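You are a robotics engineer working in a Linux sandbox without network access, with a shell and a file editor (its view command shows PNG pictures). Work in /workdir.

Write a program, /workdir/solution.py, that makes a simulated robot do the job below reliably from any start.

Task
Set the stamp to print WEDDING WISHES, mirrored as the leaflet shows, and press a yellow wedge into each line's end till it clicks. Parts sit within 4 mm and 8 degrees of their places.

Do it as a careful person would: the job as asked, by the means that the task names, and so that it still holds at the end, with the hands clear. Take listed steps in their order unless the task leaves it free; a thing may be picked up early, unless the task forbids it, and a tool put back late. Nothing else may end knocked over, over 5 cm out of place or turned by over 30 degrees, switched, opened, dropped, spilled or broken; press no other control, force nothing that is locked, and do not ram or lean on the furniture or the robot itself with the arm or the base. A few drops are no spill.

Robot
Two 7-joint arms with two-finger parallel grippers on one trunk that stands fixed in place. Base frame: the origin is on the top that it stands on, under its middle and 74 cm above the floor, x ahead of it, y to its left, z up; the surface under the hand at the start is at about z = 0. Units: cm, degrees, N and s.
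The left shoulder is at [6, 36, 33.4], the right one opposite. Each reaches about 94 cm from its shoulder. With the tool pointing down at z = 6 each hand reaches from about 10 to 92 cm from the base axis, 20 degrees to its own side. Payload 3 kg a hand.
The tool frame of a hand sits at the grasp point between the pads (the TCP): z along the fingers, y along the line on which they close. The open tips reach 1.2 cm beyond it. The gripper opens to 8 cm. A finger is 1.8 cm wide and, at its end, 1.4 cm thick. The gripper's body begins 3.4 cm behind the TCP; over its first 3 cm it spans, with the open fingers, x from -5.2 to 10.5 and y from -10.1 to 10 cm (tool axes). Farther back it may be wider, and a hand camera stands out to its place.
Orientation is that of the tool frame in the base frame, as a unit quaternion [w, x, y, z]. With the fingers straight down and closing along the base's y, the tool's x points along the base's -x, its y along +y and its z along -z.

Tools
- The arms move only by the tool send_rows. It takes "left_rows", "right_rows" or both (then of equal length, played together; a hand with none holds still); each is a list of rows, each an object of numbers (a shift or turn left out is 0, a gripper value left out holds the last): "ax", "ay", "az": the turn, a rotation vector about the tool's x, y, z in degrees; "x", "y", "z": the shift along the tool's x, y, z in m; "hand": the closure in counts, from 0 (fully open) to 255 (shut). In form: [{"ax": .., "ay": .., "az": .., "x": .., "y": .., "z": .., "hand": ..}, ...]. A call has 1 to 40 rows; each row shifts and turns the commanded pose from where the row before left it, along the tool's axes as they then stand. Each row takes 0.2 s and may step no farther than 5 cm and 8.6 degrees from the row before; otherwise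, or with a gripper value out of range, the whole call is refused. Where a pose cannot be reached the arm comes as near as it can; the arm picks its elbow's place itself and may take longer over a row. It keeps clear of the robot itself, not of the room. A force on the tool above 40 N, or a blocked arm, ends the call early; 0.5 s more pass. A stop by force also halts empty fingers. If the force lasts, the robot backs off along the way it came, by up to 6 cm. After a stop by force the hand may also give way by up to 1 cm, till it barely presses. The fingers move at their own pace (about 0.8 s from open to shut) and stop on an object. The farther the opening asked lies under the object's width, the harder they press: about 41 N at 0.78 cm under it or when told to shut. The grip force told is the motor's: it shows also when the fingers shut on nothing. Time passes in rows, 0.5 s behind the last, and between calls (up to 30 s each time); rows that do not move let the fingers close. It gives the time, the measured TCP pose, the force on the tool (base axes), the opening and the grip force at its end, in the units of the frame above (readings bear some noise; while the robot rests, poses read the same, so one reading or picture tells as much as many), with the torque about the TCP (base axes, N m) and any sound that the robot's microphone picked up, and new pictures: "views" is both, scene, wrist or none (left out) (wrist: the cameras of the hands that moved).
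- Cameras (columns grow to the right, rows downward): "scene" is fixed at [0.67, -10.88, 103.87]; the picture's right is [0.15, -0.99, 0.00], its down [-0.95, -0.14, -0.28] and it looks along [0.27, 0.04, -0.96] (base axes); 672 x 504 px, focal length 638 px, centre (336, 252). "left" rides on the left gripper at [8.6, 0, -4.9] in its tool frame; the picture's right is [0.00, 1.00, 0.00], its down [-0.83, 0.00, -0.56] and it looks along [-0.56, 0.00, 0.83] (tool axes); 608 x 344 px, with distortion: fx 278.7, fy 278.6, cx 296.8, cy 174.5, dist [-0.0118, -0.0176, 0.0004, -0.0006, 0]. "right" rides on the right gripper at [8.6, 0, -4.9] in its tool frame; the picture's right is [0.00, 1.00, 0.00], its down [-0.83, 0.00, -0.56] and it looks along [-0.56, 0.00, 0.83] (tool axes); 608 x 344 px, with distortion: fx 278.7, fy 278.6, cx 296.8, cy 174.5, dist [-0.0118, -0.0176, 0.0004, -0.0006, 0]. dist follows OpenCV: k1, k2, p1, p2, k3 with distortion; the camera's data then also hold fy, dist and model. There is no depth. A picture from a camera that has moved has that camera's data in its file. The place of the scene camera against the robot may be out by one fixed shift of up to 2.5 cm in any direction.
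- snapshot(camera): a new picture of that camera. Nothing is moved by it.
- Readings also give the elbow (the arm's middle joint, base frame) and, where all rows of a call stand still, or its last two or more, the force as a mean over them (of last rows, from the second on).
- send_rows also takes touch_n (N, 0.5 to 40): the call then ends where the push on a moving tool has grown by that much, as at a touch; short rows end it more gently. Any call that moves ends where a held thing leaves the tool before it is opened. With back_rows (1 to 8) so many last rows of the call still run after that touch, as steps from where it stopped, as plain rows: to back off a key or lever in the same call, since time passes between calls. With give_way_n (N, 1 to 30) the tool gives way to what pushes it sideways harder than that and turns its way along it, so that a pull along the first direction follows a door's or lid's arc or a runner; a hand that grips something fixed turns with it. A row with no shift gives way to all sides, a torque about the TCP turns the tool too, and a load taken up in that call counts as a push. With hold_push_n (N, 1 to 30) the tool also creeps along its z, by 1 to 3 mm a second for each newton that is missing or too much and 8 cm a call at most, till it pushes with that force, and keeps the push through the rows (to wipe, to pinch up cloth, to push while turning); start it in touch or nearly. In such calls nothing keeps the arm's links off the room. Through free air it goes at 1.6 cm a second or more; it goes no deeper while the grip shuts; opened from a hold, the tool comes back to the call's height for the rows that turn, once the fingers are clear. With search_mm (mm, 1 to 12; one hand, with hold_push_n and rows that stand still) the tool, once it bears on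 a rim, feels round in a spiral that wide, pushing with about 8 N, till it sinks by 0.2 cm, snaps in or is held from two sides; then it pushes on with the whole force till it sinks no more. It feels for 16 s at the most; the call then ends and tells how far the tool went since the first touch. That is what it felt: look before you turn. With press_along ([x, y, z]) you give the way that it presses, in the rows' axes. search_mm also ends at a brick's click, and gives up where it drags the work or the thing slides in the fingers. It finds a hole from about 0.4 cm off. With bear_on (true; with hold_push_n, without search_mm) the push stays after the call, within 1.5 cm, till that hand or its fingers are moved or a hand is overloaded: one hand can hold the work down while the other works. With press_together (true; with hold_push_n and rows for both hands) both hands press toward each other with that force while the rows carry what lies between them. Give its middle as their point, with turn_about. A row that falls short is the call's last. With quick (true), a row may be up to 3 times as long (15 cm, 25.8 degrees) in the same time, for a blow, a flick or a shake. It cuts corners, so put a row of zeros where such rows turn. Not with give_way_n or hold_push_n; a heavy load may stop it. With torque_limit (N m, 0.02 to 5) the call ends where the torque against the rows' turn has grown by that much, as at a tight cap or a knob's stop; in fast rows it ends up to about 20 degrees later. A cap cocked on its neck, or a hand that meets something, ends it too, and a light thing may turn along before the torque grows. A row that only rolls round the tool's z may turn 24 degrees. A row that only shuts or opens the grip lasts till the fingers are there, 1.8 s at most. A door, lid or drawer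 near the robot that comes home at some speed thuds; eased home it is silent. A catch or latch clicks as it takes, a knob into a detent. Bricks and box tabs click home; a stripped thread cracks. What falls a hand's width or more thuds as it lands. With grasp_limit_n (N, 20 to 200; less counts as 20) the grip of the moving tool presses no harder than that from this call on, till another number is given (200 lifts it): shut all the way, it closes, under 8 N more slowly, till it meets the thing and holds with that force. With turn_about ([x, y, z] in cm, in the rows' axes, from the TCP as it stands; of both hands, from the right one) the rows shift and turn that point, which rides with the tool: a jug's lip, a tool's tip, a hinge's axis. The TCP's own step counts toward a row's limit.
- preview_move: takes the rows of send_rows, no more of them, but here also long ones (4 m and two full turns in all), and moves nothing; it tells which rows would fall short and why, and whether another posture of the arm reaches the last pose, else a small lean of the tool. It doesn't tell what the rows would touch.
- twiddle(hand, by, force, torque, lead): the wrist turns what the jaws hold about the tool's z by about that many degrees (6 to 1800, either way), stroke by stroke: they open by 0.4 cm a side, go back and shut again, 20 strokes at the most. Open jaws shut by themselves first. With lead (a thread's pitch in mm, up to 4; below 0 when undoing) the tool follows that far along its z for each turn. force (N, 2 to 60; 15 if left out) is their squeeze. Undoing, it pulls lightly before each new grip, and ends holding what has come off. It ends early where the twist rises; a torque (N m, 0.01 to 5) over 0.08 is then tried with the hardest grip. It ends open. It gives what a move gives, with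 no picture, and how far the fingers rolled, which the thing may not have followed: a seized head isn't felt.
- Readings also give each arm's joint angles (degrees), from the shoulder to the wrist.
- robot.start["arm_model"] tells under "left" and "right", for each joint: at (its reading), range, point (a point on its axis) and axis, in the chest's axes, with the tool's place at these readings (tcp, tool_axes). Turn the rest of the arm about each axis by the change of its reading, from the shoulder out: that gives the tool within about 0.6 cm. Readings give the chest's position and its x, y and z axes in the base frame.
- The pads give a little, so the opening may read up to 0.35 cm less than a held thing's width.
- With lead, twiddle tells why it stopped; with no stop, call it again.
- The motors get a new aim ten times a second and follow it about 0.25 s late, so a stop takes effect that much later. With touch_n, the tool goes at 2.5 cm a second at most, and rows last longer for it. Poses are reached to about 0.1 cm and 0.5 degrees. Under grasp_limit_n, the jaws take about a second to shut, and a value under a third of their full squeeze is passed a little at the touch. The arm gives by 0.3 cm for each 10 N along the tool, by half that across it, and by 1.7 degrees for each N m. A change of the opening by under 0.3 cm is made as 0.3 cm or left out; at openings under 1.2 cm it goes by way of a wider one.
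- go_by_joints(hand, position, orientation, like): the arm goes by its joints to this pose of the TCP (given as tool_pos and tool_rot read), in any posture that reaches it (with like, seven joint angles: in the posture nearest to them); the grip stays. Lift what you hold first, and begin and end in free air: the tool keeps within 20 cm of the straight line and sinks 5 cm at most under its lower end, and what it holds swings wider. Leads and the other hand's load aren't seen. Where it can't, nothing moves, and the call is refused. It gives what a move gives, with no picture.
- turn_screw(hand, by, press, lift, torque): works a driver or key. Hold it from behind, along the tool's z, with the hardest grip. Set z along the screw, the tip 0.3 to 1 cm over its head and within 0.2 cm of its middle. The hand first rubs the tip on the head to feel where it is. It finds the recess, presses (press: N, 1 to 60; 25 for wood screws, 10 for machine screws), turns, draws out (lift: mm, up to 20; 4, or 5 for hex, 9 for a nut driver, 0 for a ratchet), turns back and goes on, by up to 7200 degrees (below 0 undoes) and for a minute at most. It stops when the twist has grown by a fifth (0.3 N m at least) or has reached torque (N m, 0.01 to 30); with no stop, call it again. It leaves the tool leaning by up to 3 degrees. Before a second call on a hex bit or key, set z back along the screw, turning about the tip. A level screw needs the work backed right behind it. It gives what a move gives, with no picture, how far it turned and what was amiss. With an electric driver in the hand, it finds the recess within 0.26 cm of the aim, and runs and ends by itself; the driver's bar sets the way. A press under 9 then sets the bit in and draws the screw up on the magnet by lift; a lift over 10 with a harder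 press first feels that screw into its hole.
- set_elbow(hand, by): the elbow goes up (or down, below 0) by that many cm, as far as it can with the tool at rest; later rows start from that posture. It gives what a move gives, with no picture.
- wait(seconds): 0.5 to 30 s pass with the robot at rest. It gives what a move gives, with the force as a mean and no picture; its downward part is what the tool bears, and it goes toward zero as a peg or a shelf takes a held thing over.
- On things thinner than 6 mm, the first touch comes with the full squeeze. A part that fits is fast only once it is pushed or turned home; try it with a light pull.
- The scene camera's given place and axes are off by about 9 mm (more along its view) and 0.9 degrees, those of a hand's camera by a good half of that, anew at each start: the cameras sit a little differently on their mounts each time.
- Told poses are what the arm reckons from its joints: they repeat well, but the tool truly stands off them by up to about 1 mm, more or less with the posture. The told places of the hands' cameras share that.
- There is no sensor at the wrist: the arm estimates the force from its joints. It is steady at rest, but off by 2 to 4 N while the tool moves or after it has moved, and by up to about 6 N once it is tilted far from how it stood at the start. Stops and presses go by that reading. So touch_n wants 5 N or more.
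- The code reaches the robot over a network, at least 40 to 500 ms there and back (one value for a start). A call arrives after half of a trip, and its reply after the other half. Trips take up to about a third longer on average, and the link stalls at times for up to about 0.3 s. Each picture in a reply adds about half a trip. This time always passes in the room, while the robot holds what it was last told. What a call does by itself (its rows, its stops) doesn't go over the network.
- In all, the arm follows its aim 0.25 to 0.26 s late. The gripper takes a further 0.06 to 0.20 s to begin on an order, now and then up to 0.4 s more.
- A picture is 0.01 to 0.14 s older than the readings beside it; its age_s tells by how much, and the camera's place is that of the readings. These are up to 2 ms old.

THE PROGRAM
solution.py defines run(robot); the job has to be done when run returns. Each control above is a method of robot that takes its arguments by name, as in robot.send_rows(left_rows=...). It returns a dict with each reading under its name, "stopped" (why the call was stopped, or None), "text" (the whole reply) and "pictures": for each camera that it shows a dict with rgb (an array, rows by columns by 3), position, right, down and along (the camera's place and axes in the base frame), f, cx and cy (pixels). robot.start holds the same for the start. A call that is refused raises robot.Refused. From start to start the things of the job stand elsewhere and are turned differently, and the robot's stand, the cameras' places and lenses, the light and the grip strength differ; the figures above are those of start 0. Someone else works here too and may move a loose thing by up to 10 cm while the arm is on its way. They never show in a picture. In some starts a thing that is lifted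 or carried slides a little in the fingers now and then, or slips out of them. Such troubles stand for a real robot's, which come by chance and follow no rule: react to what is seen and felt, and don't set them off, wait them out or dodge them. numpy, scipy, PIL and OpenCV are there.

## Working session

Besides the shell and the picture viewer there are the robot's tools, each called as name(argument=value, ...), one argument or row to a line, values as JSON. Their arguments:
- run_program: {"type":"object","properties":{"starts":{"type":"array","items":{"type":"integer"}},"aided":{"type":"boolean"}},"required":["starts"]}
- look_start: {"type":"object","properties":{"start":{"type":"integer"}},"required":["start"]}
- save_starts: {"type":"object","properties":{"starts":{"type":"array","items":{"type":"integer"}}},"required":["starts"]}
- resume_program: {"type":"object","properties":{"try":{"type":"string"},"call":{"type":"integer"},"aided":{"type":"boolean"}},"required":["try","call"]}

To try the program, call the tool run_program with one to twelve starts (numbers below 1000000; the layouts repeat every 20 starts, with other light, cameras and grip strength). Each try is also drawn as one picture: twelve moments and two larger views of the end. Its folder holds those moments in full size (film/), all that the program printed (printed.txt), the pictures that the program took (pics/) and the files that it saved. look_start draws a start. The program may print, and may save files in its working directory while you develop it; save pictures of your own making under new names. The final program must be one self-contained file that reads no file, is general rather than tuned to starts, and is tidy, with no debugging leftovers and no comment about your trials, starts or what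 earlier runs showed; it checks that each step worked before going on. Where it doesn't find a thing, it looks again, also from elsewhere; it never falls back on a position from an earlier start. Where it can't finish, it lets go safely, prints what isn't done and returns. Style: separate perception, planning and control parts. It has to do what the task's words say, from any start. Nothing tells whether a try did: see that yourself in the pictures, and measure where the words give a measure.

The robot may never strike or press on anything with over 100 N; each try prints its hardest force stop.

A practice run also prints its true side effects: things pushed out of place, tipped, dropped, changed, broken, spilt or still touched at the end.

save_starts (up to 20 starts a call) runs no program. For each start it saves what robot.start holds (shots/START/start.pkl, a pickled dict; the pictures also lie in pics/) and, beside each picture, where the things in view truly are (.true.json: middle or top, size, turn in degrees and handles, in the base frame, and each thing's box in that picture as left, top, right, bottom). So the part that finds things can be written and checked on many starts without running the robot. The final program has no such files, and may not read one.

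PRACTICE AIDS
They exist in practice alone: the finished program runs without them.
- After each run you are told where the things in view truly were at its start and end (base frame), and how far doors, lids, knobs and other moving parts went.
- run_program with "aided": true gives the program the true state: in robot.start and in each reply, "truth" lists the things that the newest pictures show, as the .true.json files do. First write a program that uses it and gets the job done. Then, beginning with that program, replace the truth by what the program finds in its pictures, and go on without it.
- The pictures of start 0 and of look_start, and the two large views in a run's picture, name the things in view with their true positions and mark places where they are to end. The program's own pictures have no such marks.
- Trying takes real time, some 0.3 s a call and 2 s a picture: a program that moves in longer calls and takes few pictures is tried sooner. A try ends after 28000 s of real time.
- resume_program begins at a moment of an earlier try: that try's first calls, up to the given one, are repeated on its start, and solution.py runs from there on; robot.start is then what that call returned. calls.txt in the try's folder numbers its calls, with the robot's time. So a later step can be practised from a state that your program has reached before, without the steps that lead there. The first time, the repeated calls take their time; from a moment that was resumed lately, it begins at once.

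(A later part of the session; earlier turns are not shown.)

run_program(
  starts=[207,211,212,213,214,216],
  aided=true,
)

```text
start 207: the program ran to its end; ended at 206 s after 134 calls; force stops 0; side effects: none; picture: runs/017_start207/film.png
truly, at the start (base frame, cm): type holder middle [37.7, -0.9, 1.4], turned 33.0 degrees; letter w block middle [28.5, -31.1, 1.5], turned -88.0 degrees; letter e block middle [37.7, 23.5, 1.5], turned -115.0 degrees; letter d block middle [35.3, -38.3, 1.5], turned -92.0 degrees; letter d block middle [38.2, 46.1, 1.1], turned 169.0 degrees; letter i block middle [19.6, 38.8, 0.9], turned 7.0 degrees; letter n block middle [35.7, -24.3, 1.5], turned -88.0 degrees; letter g block middle [43.0, 28.5, 1.5], turned -97.0 degrees; letter w block middle [51.2, -32.1, 1.1], turned 142.0 degrees; letter i block middle [36.0, 33.9, 1.5], turned -167.0 degrees; letter s block middle [28.3, -38.1, 1.5], turned -83.0 degrees; letter h block middle [35.5, -31.3, 1.5], turned -95.0 degrees; letter e block middle [26.4, 39.3, 1.5], turned 111.0 degrees; letter s block middle [33.7, 23.9, 1.5], turned 103.0 degrees; locking wedge middle [43.0, 21.5, 1.3], turned -90.0 degrees; locking wedge middle [28.7, -24.1, 1.3], turned -92.0 degrees
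truly, at the end (base frame, cm): type holder middle [37.7, -0.9, 1.4], turned 33.0 degrees; letter w block middle [28.5, -31.1, 1.5], turned -88.0 degrees; letter e block middle [37.7, 23.5, 1.5], turned -115.0 degrees; letter d block middle [35.3, -38.3, 1.5], turned -92.0 degrees; letter d block middle [38.2, 46.1, 1.1], turned 169.0 degrees; letter i block middle [19.6, 38.8, 0.9], turned 7.0 degrees; letter n block middle [35.7, -24.3, 1.5], turned -88.0 degrees; letter g block middle [43.0, 28.5, 1.5], turned -97.0 degrees; letter w block middle [51.2, -32.1, 1.1], turned 142.0 degrees; letter i block middle [36.0, 33.9, 1.5], turned -167.0 degrees; letter s block middle [28.3, -38.1, 1.5], turned -83.0 degrees; letter h block middle [35.5, -31.3, 1.5], turned -95.0 degrees; letter e block middle [26.4, 39.3, 1.5], turned 111.0 degrees; letter s block middle [33.7, 23.9, 1.5], turned 103.0 degrees; locking wedge middle [43.0, 21.5, 1.3], turned -90.0 degrees; locking wedge middle [28.7, -24.1, 1.3], turned -92.0 degrees
Traceback (most recent call last):
  File "solution.py", line 1854, in run
    try: _run(_Robot(robot))
         ~~~~^^^^^^^^^^^^^^^
  File "solution.py", line 1895, in _run
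    body(job,robot)
    ~~~~^^^^^^^^^^^
  File "solution.py", line 1862, in body
    for slot in SLOTS[len(sc.seated):SEATED]: job.fill(slot)
                                              ~~~~~~~~^^^^^^
  File "solution.py", line 1751, in fill
    self.search()
    ~~~~~~~~~~~^^
  File "solution.py", line 1826, in wrapped
    t = time.process_time(); out = fn(*a, **k)
                                   ~~^^^^^^^^^
  File "solution.py", line 1582, in search
    raise Unfinished("missing parts")
<run_path>.Unfinished: missing parts

seated 0 views 33 real 235s

start 211: the program ran to its end; ended at 670 s after 453 calls; force stops 0; side effects: none; picture: runs/017_start211/film.png
truly, at the start (base frame, cm): type holder middle [29.9, -8.2, 1.4], turned -4.0 degrees; letter w block middle [29.1, -41.2, 1.5], turned -84.0 degrees; letter e block middle [35.0, 15.2, 1.5], turned -94.0 degrees; letter d block middle [36.4, -47.9, 1.5], turned -88.0 degrees; letter d block middle [32.5, 11.0, 1.5], turned -65.0 degrees; letter i block middle [39.3, 25.2, 1.5], turned -24.0 degrees; letter n block middle [35.9, -33.9, 1.5], turned -84.0 degrees; letter g block middle [43.0, 18.5, 1.5], turned -97.0 degrees; letter w block middle [42.6, -44.7, 1.5], turned 99.0 degrees; letter i block middle [24.8, 17.6, 1.5], turned 144.0 degrees; letter s block middle [29.4, -48.2, 1.5], turned -79.0 degrees; letter h block middle [36.1, -40.9, 1.5], turned -91.0 degrees; letter e block middle [30.7, 22.1, 1.5], turned 178.0 degrees; letter s block middle [25.4, 12.1, 1.5], turned -104.0 degrees; locking wedge middle [43.0, 11.5, 1.3], turned -90.0 degrees; locking wedge middle [28.9, -34.2, 1.3], turned -88.0 degrees
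truly, at the end (base frame, cm): type holder middle [30.0, -8.2, 1.4], turned -4.0 degrees; letter w block middle [36.2, -6.6, 2.9], turned -4.0 degrees; letter e block middle [34.4, -6.4, 2.9], turned -4.0 degrees; letter d block middle [32.7, 2.1, 0.9], turned -62.0 degrees; letter d block middle [30.8, 10.2, 1.5], turned -80.0 degrees; letter i block middle [39.3, 25.2, 1.5], turned -24.0 degrees; letter n block middle [35.8, -20.3, 1.1], turned 120.0 degrees; letter g block middle [37.6, 20.5, 1.5], turned -100.0 degrees; letter w block middle [42.6, -44.7, 1.5], turned 99.0 degrees; letter i block middle [43.8, -24.9, 1.1], turned 53.0 degrees; letter s block middle [29.4, -48.2, 1.5], turned -79.0 degrees; letter h block middle [23.5, -9.0, 3.6], turned -60.0 degrees; letter e block middle [30.7, 22.1, 1.5], turned 178.0 degrees; letter s block middle [35.7, -25.8, 1.1], turned -97.0 degrees; locking wedge middle [32.4, 12.4, 1.0], turned -2.0 degrees; locking wedge middle [28.1, -5.8, 2.7], turned 91.0 degrees
G Trouble("the G isn't where it was")
6 strays
seated 2 views 71 real 765s

start 212: the program ran to its end; ended at 736 s after 488 calls; force stops 0; side effects: none; picture: runs/017_start212/film.png
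truly, at the start (base frame, cm): type holder middle [27.1, -9.3, 1.4], turned 95.0 degrees; letter w block middle [27.9, -35.4, 1.5], turned -91.0 degrees; letter e block middle [28.0, 32.6, 1.5], turned -44.0 degrees; letter d block middle [34.3, -42.9, 1.5], turned -95.0 degrees; letter d block middle [38.5, 42.4, 1.1], turned 75.0 degrees; letter i block middle [39.2, 19.4, 1.5], turned 168.0 degrees; letter n block middle [35.5, -29.0, 1.5], turned -91.0 degrees; letter g block middle [43.0, 23.5, 1.5], turned -97.0 degrees; letter w block middle [41.0, -43.9, 1.5], turned 168.0 degrees; letter i block middle [21.8, 33.6, 1.1], turned -166.0 degrees; letter s block middle [27.3, -42.3, 1.5], turned -86.0 degrees; letter h block middle [34.9, -36.0, 1.5], turned -98.0 degrees; letter e block middle [37.7, 26.9, 1.5], turned -95.0 degrees; letter s block middle [33.0, 20.6, 1.5], turned -92.0 degrees; locking wedge middle [43.0, 16.5, 1.3], turned -90.0 degrees; locking wedge middle [28.5, -28.4, 1.3], turned -95.0 degrees
truly, at the end (base frame, cm): type holder middle [27.1, -9.3, 1.4], turned 95.0 degrees; letter w block middle [27.9, -35.4, 1.5], turned -91.0 degrees; letter e block middle [28.0, 32.6, 1.5], turned -44.0 degrees; letter d block middle [34.3, -42.9, 1.5], turned -95.0 degrees; letter d block middle [46.5, -26.7, 1.3], turned 38.0 degrees; letter i block middle [39.2, 19.4, 1.5], turned 168.0 degrees; letter n block middle [37.2, -4.0, 1.1], turned -49.0 degrees; letter g block middle [29.4, 3.3, 1.1], turned -19.0 degrees; letter w block middle [24.5, -3.4, 2.9], turned 95.0 degrees; letter i block middle [40.9, 4.9, 1.1], turned 123.0 degrees; letter s block middle [27.3, -42.3, 1.5], turned -86.0 degrees; letter h block middle [16.8, -9.2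, 1.3], turned -127.0 degrees; letter e block middle [24.7, -5.2, 2.9], turned 96.0 degrees; letter s block middle [40.8, -3.0, 0.9], turned 17.0 degrees; locking wedge middle [45.6, 33.6, 1.3], turned -66.0 degrees; locking wedge middle [34.7, -21.4, 0.6], turned 48.0 degrees
6 strays
seated 2 views 70 real 815s

start 213: the program ran to its end; ended at 229 s after 200 calls; force stops 0; side effects: none; picture: runs/017_start213/film.png
truly, at the start (base frame, cm): type holder middle [32.5, -13.5, 1.4], turned -61.0 degrees; letter w block middle [23.1, -38.4, 1.5], turned -89.0 degrees; letter e block middle [19.0, 31.7, 1.5], turned -51.0 degrees; letter d block middle [29.7, -45.8, 1.5], turned -93.0 degrees; letter d block middle [26.7, 22.6, 1.5], turned -163.0 degrees; letter i block middle [24.8, 42.6, 1.1], turned 104.0 degrees; letter n block middle [30.5, -31.8, 1.5], turned -89.0 degrees; letter g block middle [36.6, 22.1, 1.5], turned -97.0 degrees; letter w block middle [38.8, -41.8, 1.5], turned -64.0 degrees; letter i block middle [20.0, 27.2, 1.5], turned 109.0 degrees; letter s block middle [22.7, -45.4, 1.5], turned -84.0 degrees; letter h block middle [30.1, -38.8, 1.5], turned -96.0 degrees; letter e block middle [33.9, 42.7, 1.1], turned 112.0 degrees; letter s block middle [24.8, 28.9, 1.5], turned -139.0 degrees; locking wedge middle [36.6, 15.1, 1.3], turned -90.0 degrees; locking wedge middle [23.6, -31.4, 1.3], turned -93.0 degrees
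truly, at the end (base frame, cm): type holder middle [32.5, -13.5, 1.4], turned -61.0 degrees; letter w block middle [23.1, -38.4, 1.5], turned -89.0 degrees; letter e block middle [19.0, 31.7, 1.5], turned -51.0 degrees; letter d block middle [29.7, -45.8, 1.5], turned -93.0 degrees; letter d block middle [26.7, 22.6, 1.5], turned -163.0 degrees; letter i block middle [24.8, 42.6, 1.1], turned 104.0 degrees; letter n block middle [30.5, -31.8, 1.5], turned -89.0 degrees; letter g block middle [36.6, 22.1, 1.5], turned -97.0 degrees; letter w block middle [34.7, -13.4, 3.3], turned -90.0 degrees; letter i block middle [20.0, 27.2, 1.5], turned 109.0 degrees; letter s block middle [22.7, -45.4, 1.5], turned -84.0 degrees; letter h block middle [30.1, -38.8, 1.5], turned -96.0 degrees; letter e block middle [33.9, 42.7, 1.1], turned 112.0 degrees; letter s block middle [24.8, 28.9, 1.5], turned -139.0 degrees; locking wedge middle [36.6, 15.1, 1.3], turned -90.0 degrees; locking wedge middle [23.6, -31.4, 1.3], turned -93.0 degrees
Trying again: the W slipped out of the right hand
Trying again: the W isn't where it was
Traceback (most recent call last):
  File "solution.py", line 1854, in run
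    try: _run(_Robot(robot))
         ~~~~^^^^^^^^^^^^^^^
  File "solution.py", line 1895, in _run
    body(job,robot)
    ~~~~^^^^^^^^^^^
  File "solution.py", line 1862, in body
    for slot in SLOTS[len(sc.seated):SEATED]: job.fill(slot)
                                              ~~~~~~~~^^^^^^
  File "solution.py", line 1751, in fill
    self.search()
    ~~~~~~~~~~~^^
  File "solution.py", line 1826, in wrapped
    t = time.process_time(); out = fn(*a, **k)
                                   ~~^^^^^^^^^
  File "solution.py", line 1582, in search
    raise Unfinished("missing parts")
<run_path>.Unfinished: missing parts

seated 0 views 48 real 294s

start 214: the program ran to its end; ended at 691 s after 386 calls; force stops 0; side effects: none; picture: runs/017_start214/film.png
truly, at the start (base frame, cm): type holder middle [28.4, 4.1, 1.4], turned -28.0 degrees; letter w block middle [28.2, -25.7, 1.5], turned -80.0 degrees; letter e block middle [38.5, 41.3, 1.5], turned 97.0 degrees; letter d block middle [35.9, -31.9, 1.5], turned -84.0 degrees; letter d block middle [36.0, 33.5, 1.5], turned -81.0 degrees; letter i block middle [36.2, 26.9, 1.5], turned -54.0 degrees; letter n block middle [34.4, -18.0, 1.5], turned -80.0 degrees; letter g block middle [43.0, 33.5, 1.5], turned -97.0 degrees; letter w block middle [39.3, -18.6, 1.5], turned 102.0 degrees; letter i block middle [31.2, 29.3, 1.5], turned -147.0 degrees; letter s block middle [29.0, -32.7, 1.5], turned -75.0 degrees; letter h block middle [35.2, -25.0, 1.5], turned -87.0 degrees; letter e block middle [25.1, 29.2, 1.5], turned -127.0 degrees; letter s block middle [21.7, 34.6, 1.1], turned 93.0 degrees; locking wedge middle [43.0, 26.5, 1.3], turned -90.0 degrees; locking wedge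 middle [27.5, -18.8, 1.3], turned -84.0 degrees
truly, at the end (base frame, cm): type holder middle [28.5, 4.1, 1.4], turned -28.0 degrees; letter w block middle [34.8, 3.1, 2.9], turned -28.0 degrees; letter e block middle [33.2, 3.9, 2.9], turned -29.0 degrees; letter d block middle [35.9, -31.9, 1.5], turned -84.0 degrees; letter d block middle [30.5, -19.2, 1.5], turned -77.0 degrees; letter i block middle [36.2, 26.9, 1.5], turned -54.0 degrees; letter n block middle [40.6, 11.8, 1.1], turned 149.0 degrees; letter g block middle [34.0, 24.7, 1.5], turned 154.0 degrees; letter w block middle [39.3, -18.6, 1.5], turned 102.0 degrees; letter i block middle [31.3, -30.8, 1.5], turned 36.0 degrees; letter s block middle [14.4, -0.3, 0.9], turned 22.0 degrees; letter h block middle [25.9, 7.9, 3.1], turned 70.0 degrees; letter e block middle [25.1, 29.2, 1.5], turned -127.0 degrees; letter s block middle [21.7, 34.6, 1.1], turned 93.0 degrees; locking wedge middle [28.8, 6.0, 2.9], turned 62.0 degrees; locking wedge middle [22.8, -14.9, 1.0], turned -123.0 degrees
5 strays
seated 2 views 60 real 780s

start 216: the program ran to its end; ended at 970 s after 500 calls; force stops 0; side effects: none; picture: runs/017_start216/film.png
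truly, at the start (base frame, cm): type holder middle [32.1, -8.3, 1.4], turned -160.0 degrees; letter w block middle [28.2, -38.5, 1.5], turned -81.0 degrees; letter e block middle [26.9, 18.5, 1.5], turned 54.0 degrees; letter d block middle [35.8, -44.9, 1.5], turned -85.0 degrees; letter d block middle [36.0, 23.5, 1.5], turned -81.0 degrees; letter i block middle [32.5, 41.7, 1.1], turned -125.0 degrees; letter n block middle [34.6, -30.9, 1.5], turned -81.0 degrees; letter g block middle [43.0, 23.5, 1.5], turned -97.0 degrees; letter w block middle [39.8, -33.7, 1.5], turned -17.0 degrees; letter i block middle [24.8, 30.1, 1.5], turned -73.0 degrees; letter s block middle [28.9, -45.5, 1.5], turned -76.0 degrees; letter h block middle [35.2, -37.9, 1.5], turned -88.0 degrees; letter e block middle [37.9, 17.1, 1.5], turned -132.0 degrees; letter s block middle [21.6, 34.3, 1.1], turned -144.0 degrees; locking wedge middle [43.0, 16.5, 1.3], turned -90.0 degrees; locking wedge middle [27.6, -31.6, 1.3], turned -85.0 degrees
truly, at the end (base frame, cm): type holder middle [32.1, -8.3, 1.4], turned -160.0 degrees; letter w block middle [27.1, -12.2, 2.9], turned -160.0 degrees; letter e block middle [26.9, 18.5, 1.5], turned 54.0 degrees; letter d block middle [35.8, -44.9, 1.5], turned -85.0 degrees; letter d block middle [26.6, 11.8, 1.5], turned 90.0 degrees; letter i block middle [24.6, 27.5, 1.6], turned -3.0 degrees; letter n block middle [30.0, 31.8, 1.5], turned 165.0 degrees; letter g block middle [39.3, -18.5, 1.1], turned -163.0 degrees; letter w block middle [39.8, -33.7, 1.5], turned -17.0 degrees; letter i block middle [24.7, 30.2, 1.5], turned -77.0 degrees; letter s block middle [28.9, -45.5, 1.5], turned -76.0 degrees; letter h block middle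 [34.8, -5.0, 3.4], turned 45.0 degrees; letter e block middle [28.8, -11.7, 2.9], turned -160.0 degrees; letter s block middle [35.3, -36.3, 1.5], turned -56.0 degrees; locking wedge middle [32.1, 6.8, 0.6], turned 15.0 degrees; locking wedge middle [30.5, -11.0, 3.3], turned -22.0 degrees
8 strays
seated 2 views 77 real 1019s
```

```bash
cd /workdir && wc -l src/*.py && cat src/10_basics.py src/20_view.py src/25_fit.py
```

```text
  169 src/10_basics.py
  132 src/20_view.py
   47 src/25_fit.py
  154 src/30_holder.py
   17 src/35_font.py
  136 src/40_parts.py
   36 src/45_boxes.py
  129 src/50_scene.py
  110 src/55_find.py
  211 src/60_plan.py
  157 src/65_moves.py
  144 src/70_hand.py
  344 src/80_job.py
 1786 total
"""Sets the greeting stamp to WEDDING WISHES and locks both lines with their wedges.

Units are cm, degrees, N and s. A pose is a 4 x 4 matrix in the robot's base frame.
The file has four parts: geometry, perception, planning and control.
"""
import itertools
from collections import Counter
from contextlib import suppress
from dataclasses import dataclass
from functools import cached_property

import cv2
import numpy as np
from scipy.optimize import least_squares
from scipy.spatial.transform import Rotation

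# =====================================================================================
# Geometry: poses and the shapes of the things
# =====================================================================================

UP = np.array([0.0, 0.0, 1.0])
CORNER_SIGNS = np.array(list(itertools.product((-1.0, 1.0), repeat=3)))

# Holder frame: origin under its middle, x toward the lines' first letters, y toward the top line.
HOLDER_SIZE = np.array([17.03, 8.83, 2.7])
GROOVE_WIDTH = 2.28
GROOVE_FLOOR = 1.8
LINES = (("WEDDING", 2.055, 14.05), ("WISHES", -2.055, 12.23))  # word, groove's y and length

# Part frame: origin in its middle, x along the line, y toward the letter's top, z out of the type.
WEDGE = "wedge"
BLOCK_SIZE = np.array([1.8, 2.2, 2.2])
WEDGE_SIZE = np.array([1.2, 2.2, 1.8])
RELIEF = 0.18  # the red type stands this far proud of the wood
TRAY_SIZE = np.array([26.2, 26.2, 99.0])
TRAY_FLOOR = 0.4
TRAY_RIM = 1.2
CLOTH_HEIGHT, CLOTH_SLOPE = 4.0, 0.8


def pose(position=(0, 0, 0), turn=(0, 0, 0)):
    """The pose with this position and this rotation vector."""
    result = np.eye(4)
    result[:3, :3] = cv2.Rodrigues(np.radians(np.asarray(turn, float)))[0]
    result[:3, 3] = position
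    return result


def flat_pose(position, yaw):
    return pose(position, (0, 0, yaw))


def shifted(frame, shift):
    """The frame moved along the base's axes."""
    return pose(shift) @ frame


def inverse(frame):
    result = np.eye(4)
    result[:3, :3] = frame[:3, :3].T
    result[:3, 3] = -frame[:3, :3].T @ frame[:3, 3]
    return result


def transform(frame, points):
    return np.asarray(points, float) @ frame[:3, :3].T + frame[:3, 3]


def turn_of(frame):
    return Rotation.from_matrix(frame[:3, :3]).as_rotvec(degrees=True)


def yaw_of(frame):
    return np.degrees(np.arctan2(frame[1, 0], frame[0, 0]))


def lean_of(frame):
    """The angle between the frame's z and the vertical."""
    return np.degrees(np.arccos(np.clip(frame[2, 2], -1, 1)))


def wrap(angle):
    return (angle + 180.0) % 360.0 - 180.0


def heading(angle):
    return np.array([np.cos(np.radians(angle)), np.sin(np.radians(angle)), 0.0])


def unit(vectors):
    return vectors / np.maximum(np.linalg.norm(vectors, axis=-1, keepdims=True), 1e-9)


def gap(a, b):
    """The level distance between two poses."""
    return float(np.linalg.norm(a[:2, 3] - b[:2, 3]))


def size_of(kind):
    return WEDGE_SIZE if kind == WEDGE else BLOCK_SIZE


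def corners(frame, size):
    return transform(frame, CORNER_SIGNS * size / 2)


def box_distance(points, frame, size):
    """Distances of points from a box, below zero inside it."""
    beyond = np.abs(transform(inverse(frame), points)) - size / 2
    return np.linalg.norm(np.maximum(beyond, 0), axis=-1) + np.minimum(beyond.max(-1), 0)


def rod_distance(points, start, end):
    """Distances of points from the line between two ends."""
    run = np.subtract(end, start)
    share = np.clip((points - start) @ run / (run @ run), 0, 1)
    return np.linalg.norm(points - start - share[..., None] * run, axis=-1)


def settled(frame, size, level):
    """Where a box comes to rest on this level, when it drops onto its lowest face."""
    k = np.argmax(np.abs(frame[2, :3]))
    normal = frame[:3, k] * np.sign(frame[2, k])
    turn = unit(np.cross(normal, UP)) * np.degrees(np.arccos(min(normal[2], 1.0)))
    return pose((*frame[:2, 3], level + size[k] / 2), turn) @ pose(turn=turn_of(frame))


def finger_corners(opening, side):
    """The corners of one finger in the tool frame, as two convex pieces."""
    sections = ((1.2, 0.9, 0.0, 1.4), (-0.9, 0.95, 0.0, 1.6), (-3.4, 1.1, 1.0, 2.8))
    rings = [[(x, side * (opening / 2 + y), z) for x in (-half, half) for y in (inner, outer)]
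             for z, half, inner, outer in sections]
    return [np.array(rings[0] + rings[1]), np.array(rings[1] + rings[2])]


@dataclass(eq=False)
class Part:
    """A letter block or a wedge. Its kind is None while no letter on it has been seen."""
    kind: str
    pose: np.ndarray
    score: float = 0.0

    @property
    def size(self):
        return size_of(self.kind)

    @property
    def upright(self):
        return self.kind is not None and lean_of(self.pose) < 8

    def carried_by(self, frame):
        """This part, given in a frame, as seen from outside of that frame."""
        return Part(self.kind, frame @ self.pose, self.score)


def list_slots():
    """The parts as they are to sit in the holder's frame, in the order of the job."""
    letters, wedges = [], []
    for word, y, length in LINES:
        for k, letter in enumerate(word):
            x = length / 2 - (k + 0.5) * BLOCK_SIZE[0]
            letters.append(Part(letter, pose((x, y, GROOVE_FLOOR + BLOCK_SIZE[2] / 2))))
        wedges.append(Part(WEDGE, pose((-len(word) * BLOCK_SIZE[0] / 2, y, GROOVE_FLOOR + WEDGE_SIZE[2] / 2))))
    return letters + wedges


SLOTS = list_slots()


# =====================================================================================
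# Perception
# =====================================================================================

class Lens:
    """A hand camera's optics, and the correction of its told place on the hand."""

    def __init__(self, picture):
        self.focal = np.array([picture["f"], picture.get("fy", picture["f"])])
        self.centre = np.array([picture["cx"], picture["cy"]])
        self.dist = np.asarray(picture.get("dist", np.zeros(5)), float)
        self.correction = np.eye(4)
        self.floor = 0.0  # the table's height as this arm reckons it, taken off all its poses
        rows, columns = picture["rgb"].shape[:2]
        pixels = np.stack(np.meshgrid(np.arange(columns), np.arange(rows)), -1).astype(float)
        matrix = np.array([[self.focal[0], 0, self.centre[0]],
                           [0, self.focal[1], self.centre[1]], [0, 0, 1]])
        flat = cv2.undistortPoints(pixels.reshape(-1, 1, 2), matrix, self.dist)
        self.rays = np.dstack([flat.reshape(rows, columns, 2), np.ones((rows, columns))])

    def project(self, points):
        """Pixels of points in the camera's frame; those out of its field land far outside."""
        depth = np.maximum(points[..., 2], 0.3)
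        x, y = points[..., 0] / depth, points[..., 1] / depth
        k1, k2, p1, p2, k3 = self.dist
        r2 = np.minimum(x * x + y * y, 2.0)
        radial = 1 + r2 * (k1 + r2 * (k2 + r2 * k3))
        x, y = (x * radial + 2 * p1 * x * y + p2 * (r2 + 2 * x * x),
                y * radial + p1 * (r2 + 2 * y * y) + 2 * p2 * x * y)
        return np.stack([x, y], -1) * self.focal + self.centre


def sample(image, pixels):
    """The image's values at pixels of any shape, zero outside it."""
    flat = np.clip(pixels, -1e4, 1e4).reshape(-1, 2).astype(np.float32)
    padded = np.pad(flat, ((0, -len(flat) % 256 + 256), (0, 0))).reshape(-1, 256, 2)
    values = cv2.remap(image, padded[..., 0], padded[..., 1], cv2.INTER_LINEAR)
    return values.reshape(-1, *image.shape[2:])[:len(flat)].reshape(
        *pixels.shape[:-1], *image.shape[2:])


class View:
    """One picture of a hand camera, with the state of that hand."""

    def __init__(self, picture, lens, tool, opening):
        self.lens, self.told_tool, self.opening = lens, tool, opening
        self.rgb = cv2.GaussianBlur(picture["rgb"].astype(np.float32), (0, 0), 0.6)
        axes = np.array([picture["right"], picture["down"], picture["along"]], float).T
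        self.told_camera = pose(picture["position"], Rotation.from_matrix(axes).as_rotvec(degrees=True))
        self.held = None  # the corners of what the fingers hold, in the tool frame

    @property
    def tool(self):
        return shifted(self.told_tool, -self.lens.floor * UP)

    @property
    def camera(self):
        return shifted(self.told_camera @ self.lens.correction, -self.lens.floor * UP)

    @property
    def eye(self):
        return self.camera[:3, 3]

    @cached_property
    def redness(self):
        red, green, _ = cv2.split(self.rgb)
        return (red - green) / (red + green + 20)

    @cached_property
    def yellowness(self):
        red, green, blue = cv2.split(self.rgb)
        warm = np.minimum(red, green)
        return (warm - blue) / (warm + blue + 20)

    def project(self, points):
        return self.lens.project(transform(inverse(self.camera), points))

    def on_level(self, pixel, height):
        """The point at this height that the pixel shows."""
        ray = self.camera[:3, :3] @ self.lens.rays[int(round(pixel[1])), int(round(pixel[0]))]
        return self.eye + ray * (height - self.eye[2]) / min(ray[2], -1e-3)

    def free_mask(self, solids=(), margin=3, with_held=True):
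        """One where neither the hand, nor what it holds, nor the given convex solids show."""
        pieces = finger_corners(self.opening, 1) + finger_corners(self.opening, -1)
        if with_held and self.held is not None:
            pieces.append(self.held)
        hidden = np.zeros(self.rgb.shape[:2], np.uint8)
        for solid in [transform(self.tool, piece) for piece in pieces] + list(solids):
            if transform(inverse(self.camera), solid)[:, 2].min() > 0.5:
                outline = np.clip(self.project(solid), -3000, 3000).round().astype(np.int32)
                cv2.fillConvexPoly(hidden, cv2.convexHull(outline), 1)
        hidden[[0, -1]] = hidden[:, [0, -1]] = 1
        hidden = cv2.dilate(hidden, np.ones((2 * margin + 1, 2 * margin + 1), np.uint8))
        return 1 - hidden.astype(np.float32)


class Plan:
    """A level grid on which pictures are laid out as if seen from straight above."""

    def __init__(self, low, high, height, scale):
        self.low, self.scale = np.asarray(low, float), scale
        x, y = np.meshgrid(np.arange(low[0], high[0], 1 / scale),
                           np.arange(low[1], high[1], 1 / scale))
        self.points = np.dstack([x, y, np.full(x.shape, float(height))])

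    def draw(self, view, image):
        """The image on the grid, and where the view has a free sight of the grid."""
        pixels = view.project(self.points)
        return sample(image, pixels), sample(view.free_mask(), pixels) > 0.99

    def blend(self, views, feature):
        """The mean of a feature over all views, and where any of them sees the grid."""
        drawn = [self.draw(view, feature(view)) for view in views]
        count = sum(seen.astype(np.float32) for _, seen in drawn)
        return sum(image * seen for image, seen in drawn) / np.maximum(count, 1), count > 0


def find_rectangle(plan, image, size, yaws, allowed=1.0):
    """The level pose at which a rectangle stands out most from its surround, and by how much."""
    reach = np.ceil(np.linalg.norm(size) / 2 + 2.5)
    offsets = Plan((-reach, -reach), (reach + 0.1, reach + 0.1), 0, plan.scale).points
    scores = []
    for yaw in yaws:
        depth = box_distance(offsets, flat_pose((0, 0, 0), yaw), np.array([*size, 99]))
        inside, around = depth < 0, (depth > 0.3) & (depth < 2.2)
        kernel = inside / inside.sum() - around / around.sum()
        scores.append(allowed * cv2.filter2D(image, -1, kernel, borderType=cv2.BORDER_REPLICATE))
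    k, row, column = np.unravel_index(np.argmax(scores), np.shape(scores))
    return flat_pose(plan.points[row, column] * [1, 1, 0], yaws[k]), scores[k][row, column]


# ---- Fitting poses ----

def soften(errors):
    """Shrinks large errors, so that their squares add up to a Cauchy loss."""
    return np.sign(errors) * np.sqrt(np.log1p(errors ** 2))


def gauss_newton(errors, x, steps, rounds=8):
    """Minimises the sum of squared errors, with derivatives taken over the given steps."""
    now = errors(x)
    for _ in range(rounds):
        slopes = np.array([(errors(x + step) - now) / step.sum() for step in np.diag(steps)]).T
        change = -np.linalg.lstsq(slopes, now, rcond=None)[0]
        for share in (1.0, 0.4, 0.1):
            then = errors(x + share * change)
            if then @ then < now @ now:
                break
        else:
            return x
        x, now = x + share * change, then
        if np.all(np.abs(share * change) < 0.15 * steps):
            break
    return x


class Freedom:
    """The ways in which a pose may differ from a guess: spread tells how far, for three shifts
    and three turns along the axes of a frame (the base's if none); zero holds that one fixed."""

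    def __init__(self, guess, spread, axes=None):
        self.free = np.flatnonzero(spread)
        self.spread = np.asarray(spread, float)[self.free]
        self.steps = np.array([0.03, 0.03, 0.03, 1.0, 1.0, 1.0])[self.free]
        self.pivot = pose(guess[:3, 3], (0, 0, 0) if axes is None else turn_of(axes))
        self.local = inverse(self.pivot) @ guess
        self.start = np.zeros(len(self.free))

    def __call__(self, x):
        full = np.zeros(6)
        full[self.free] = x
        return self.pivot @ pose(full[:3], full[3:]) @ self.local

    def solve(self, errors, x):
        """The values at which the errors of the pose, and its difference, are least."""
        return gauss_newton(lambda x: np.r_[errors(self(x)), x / self.spread], x, self.steps)
```

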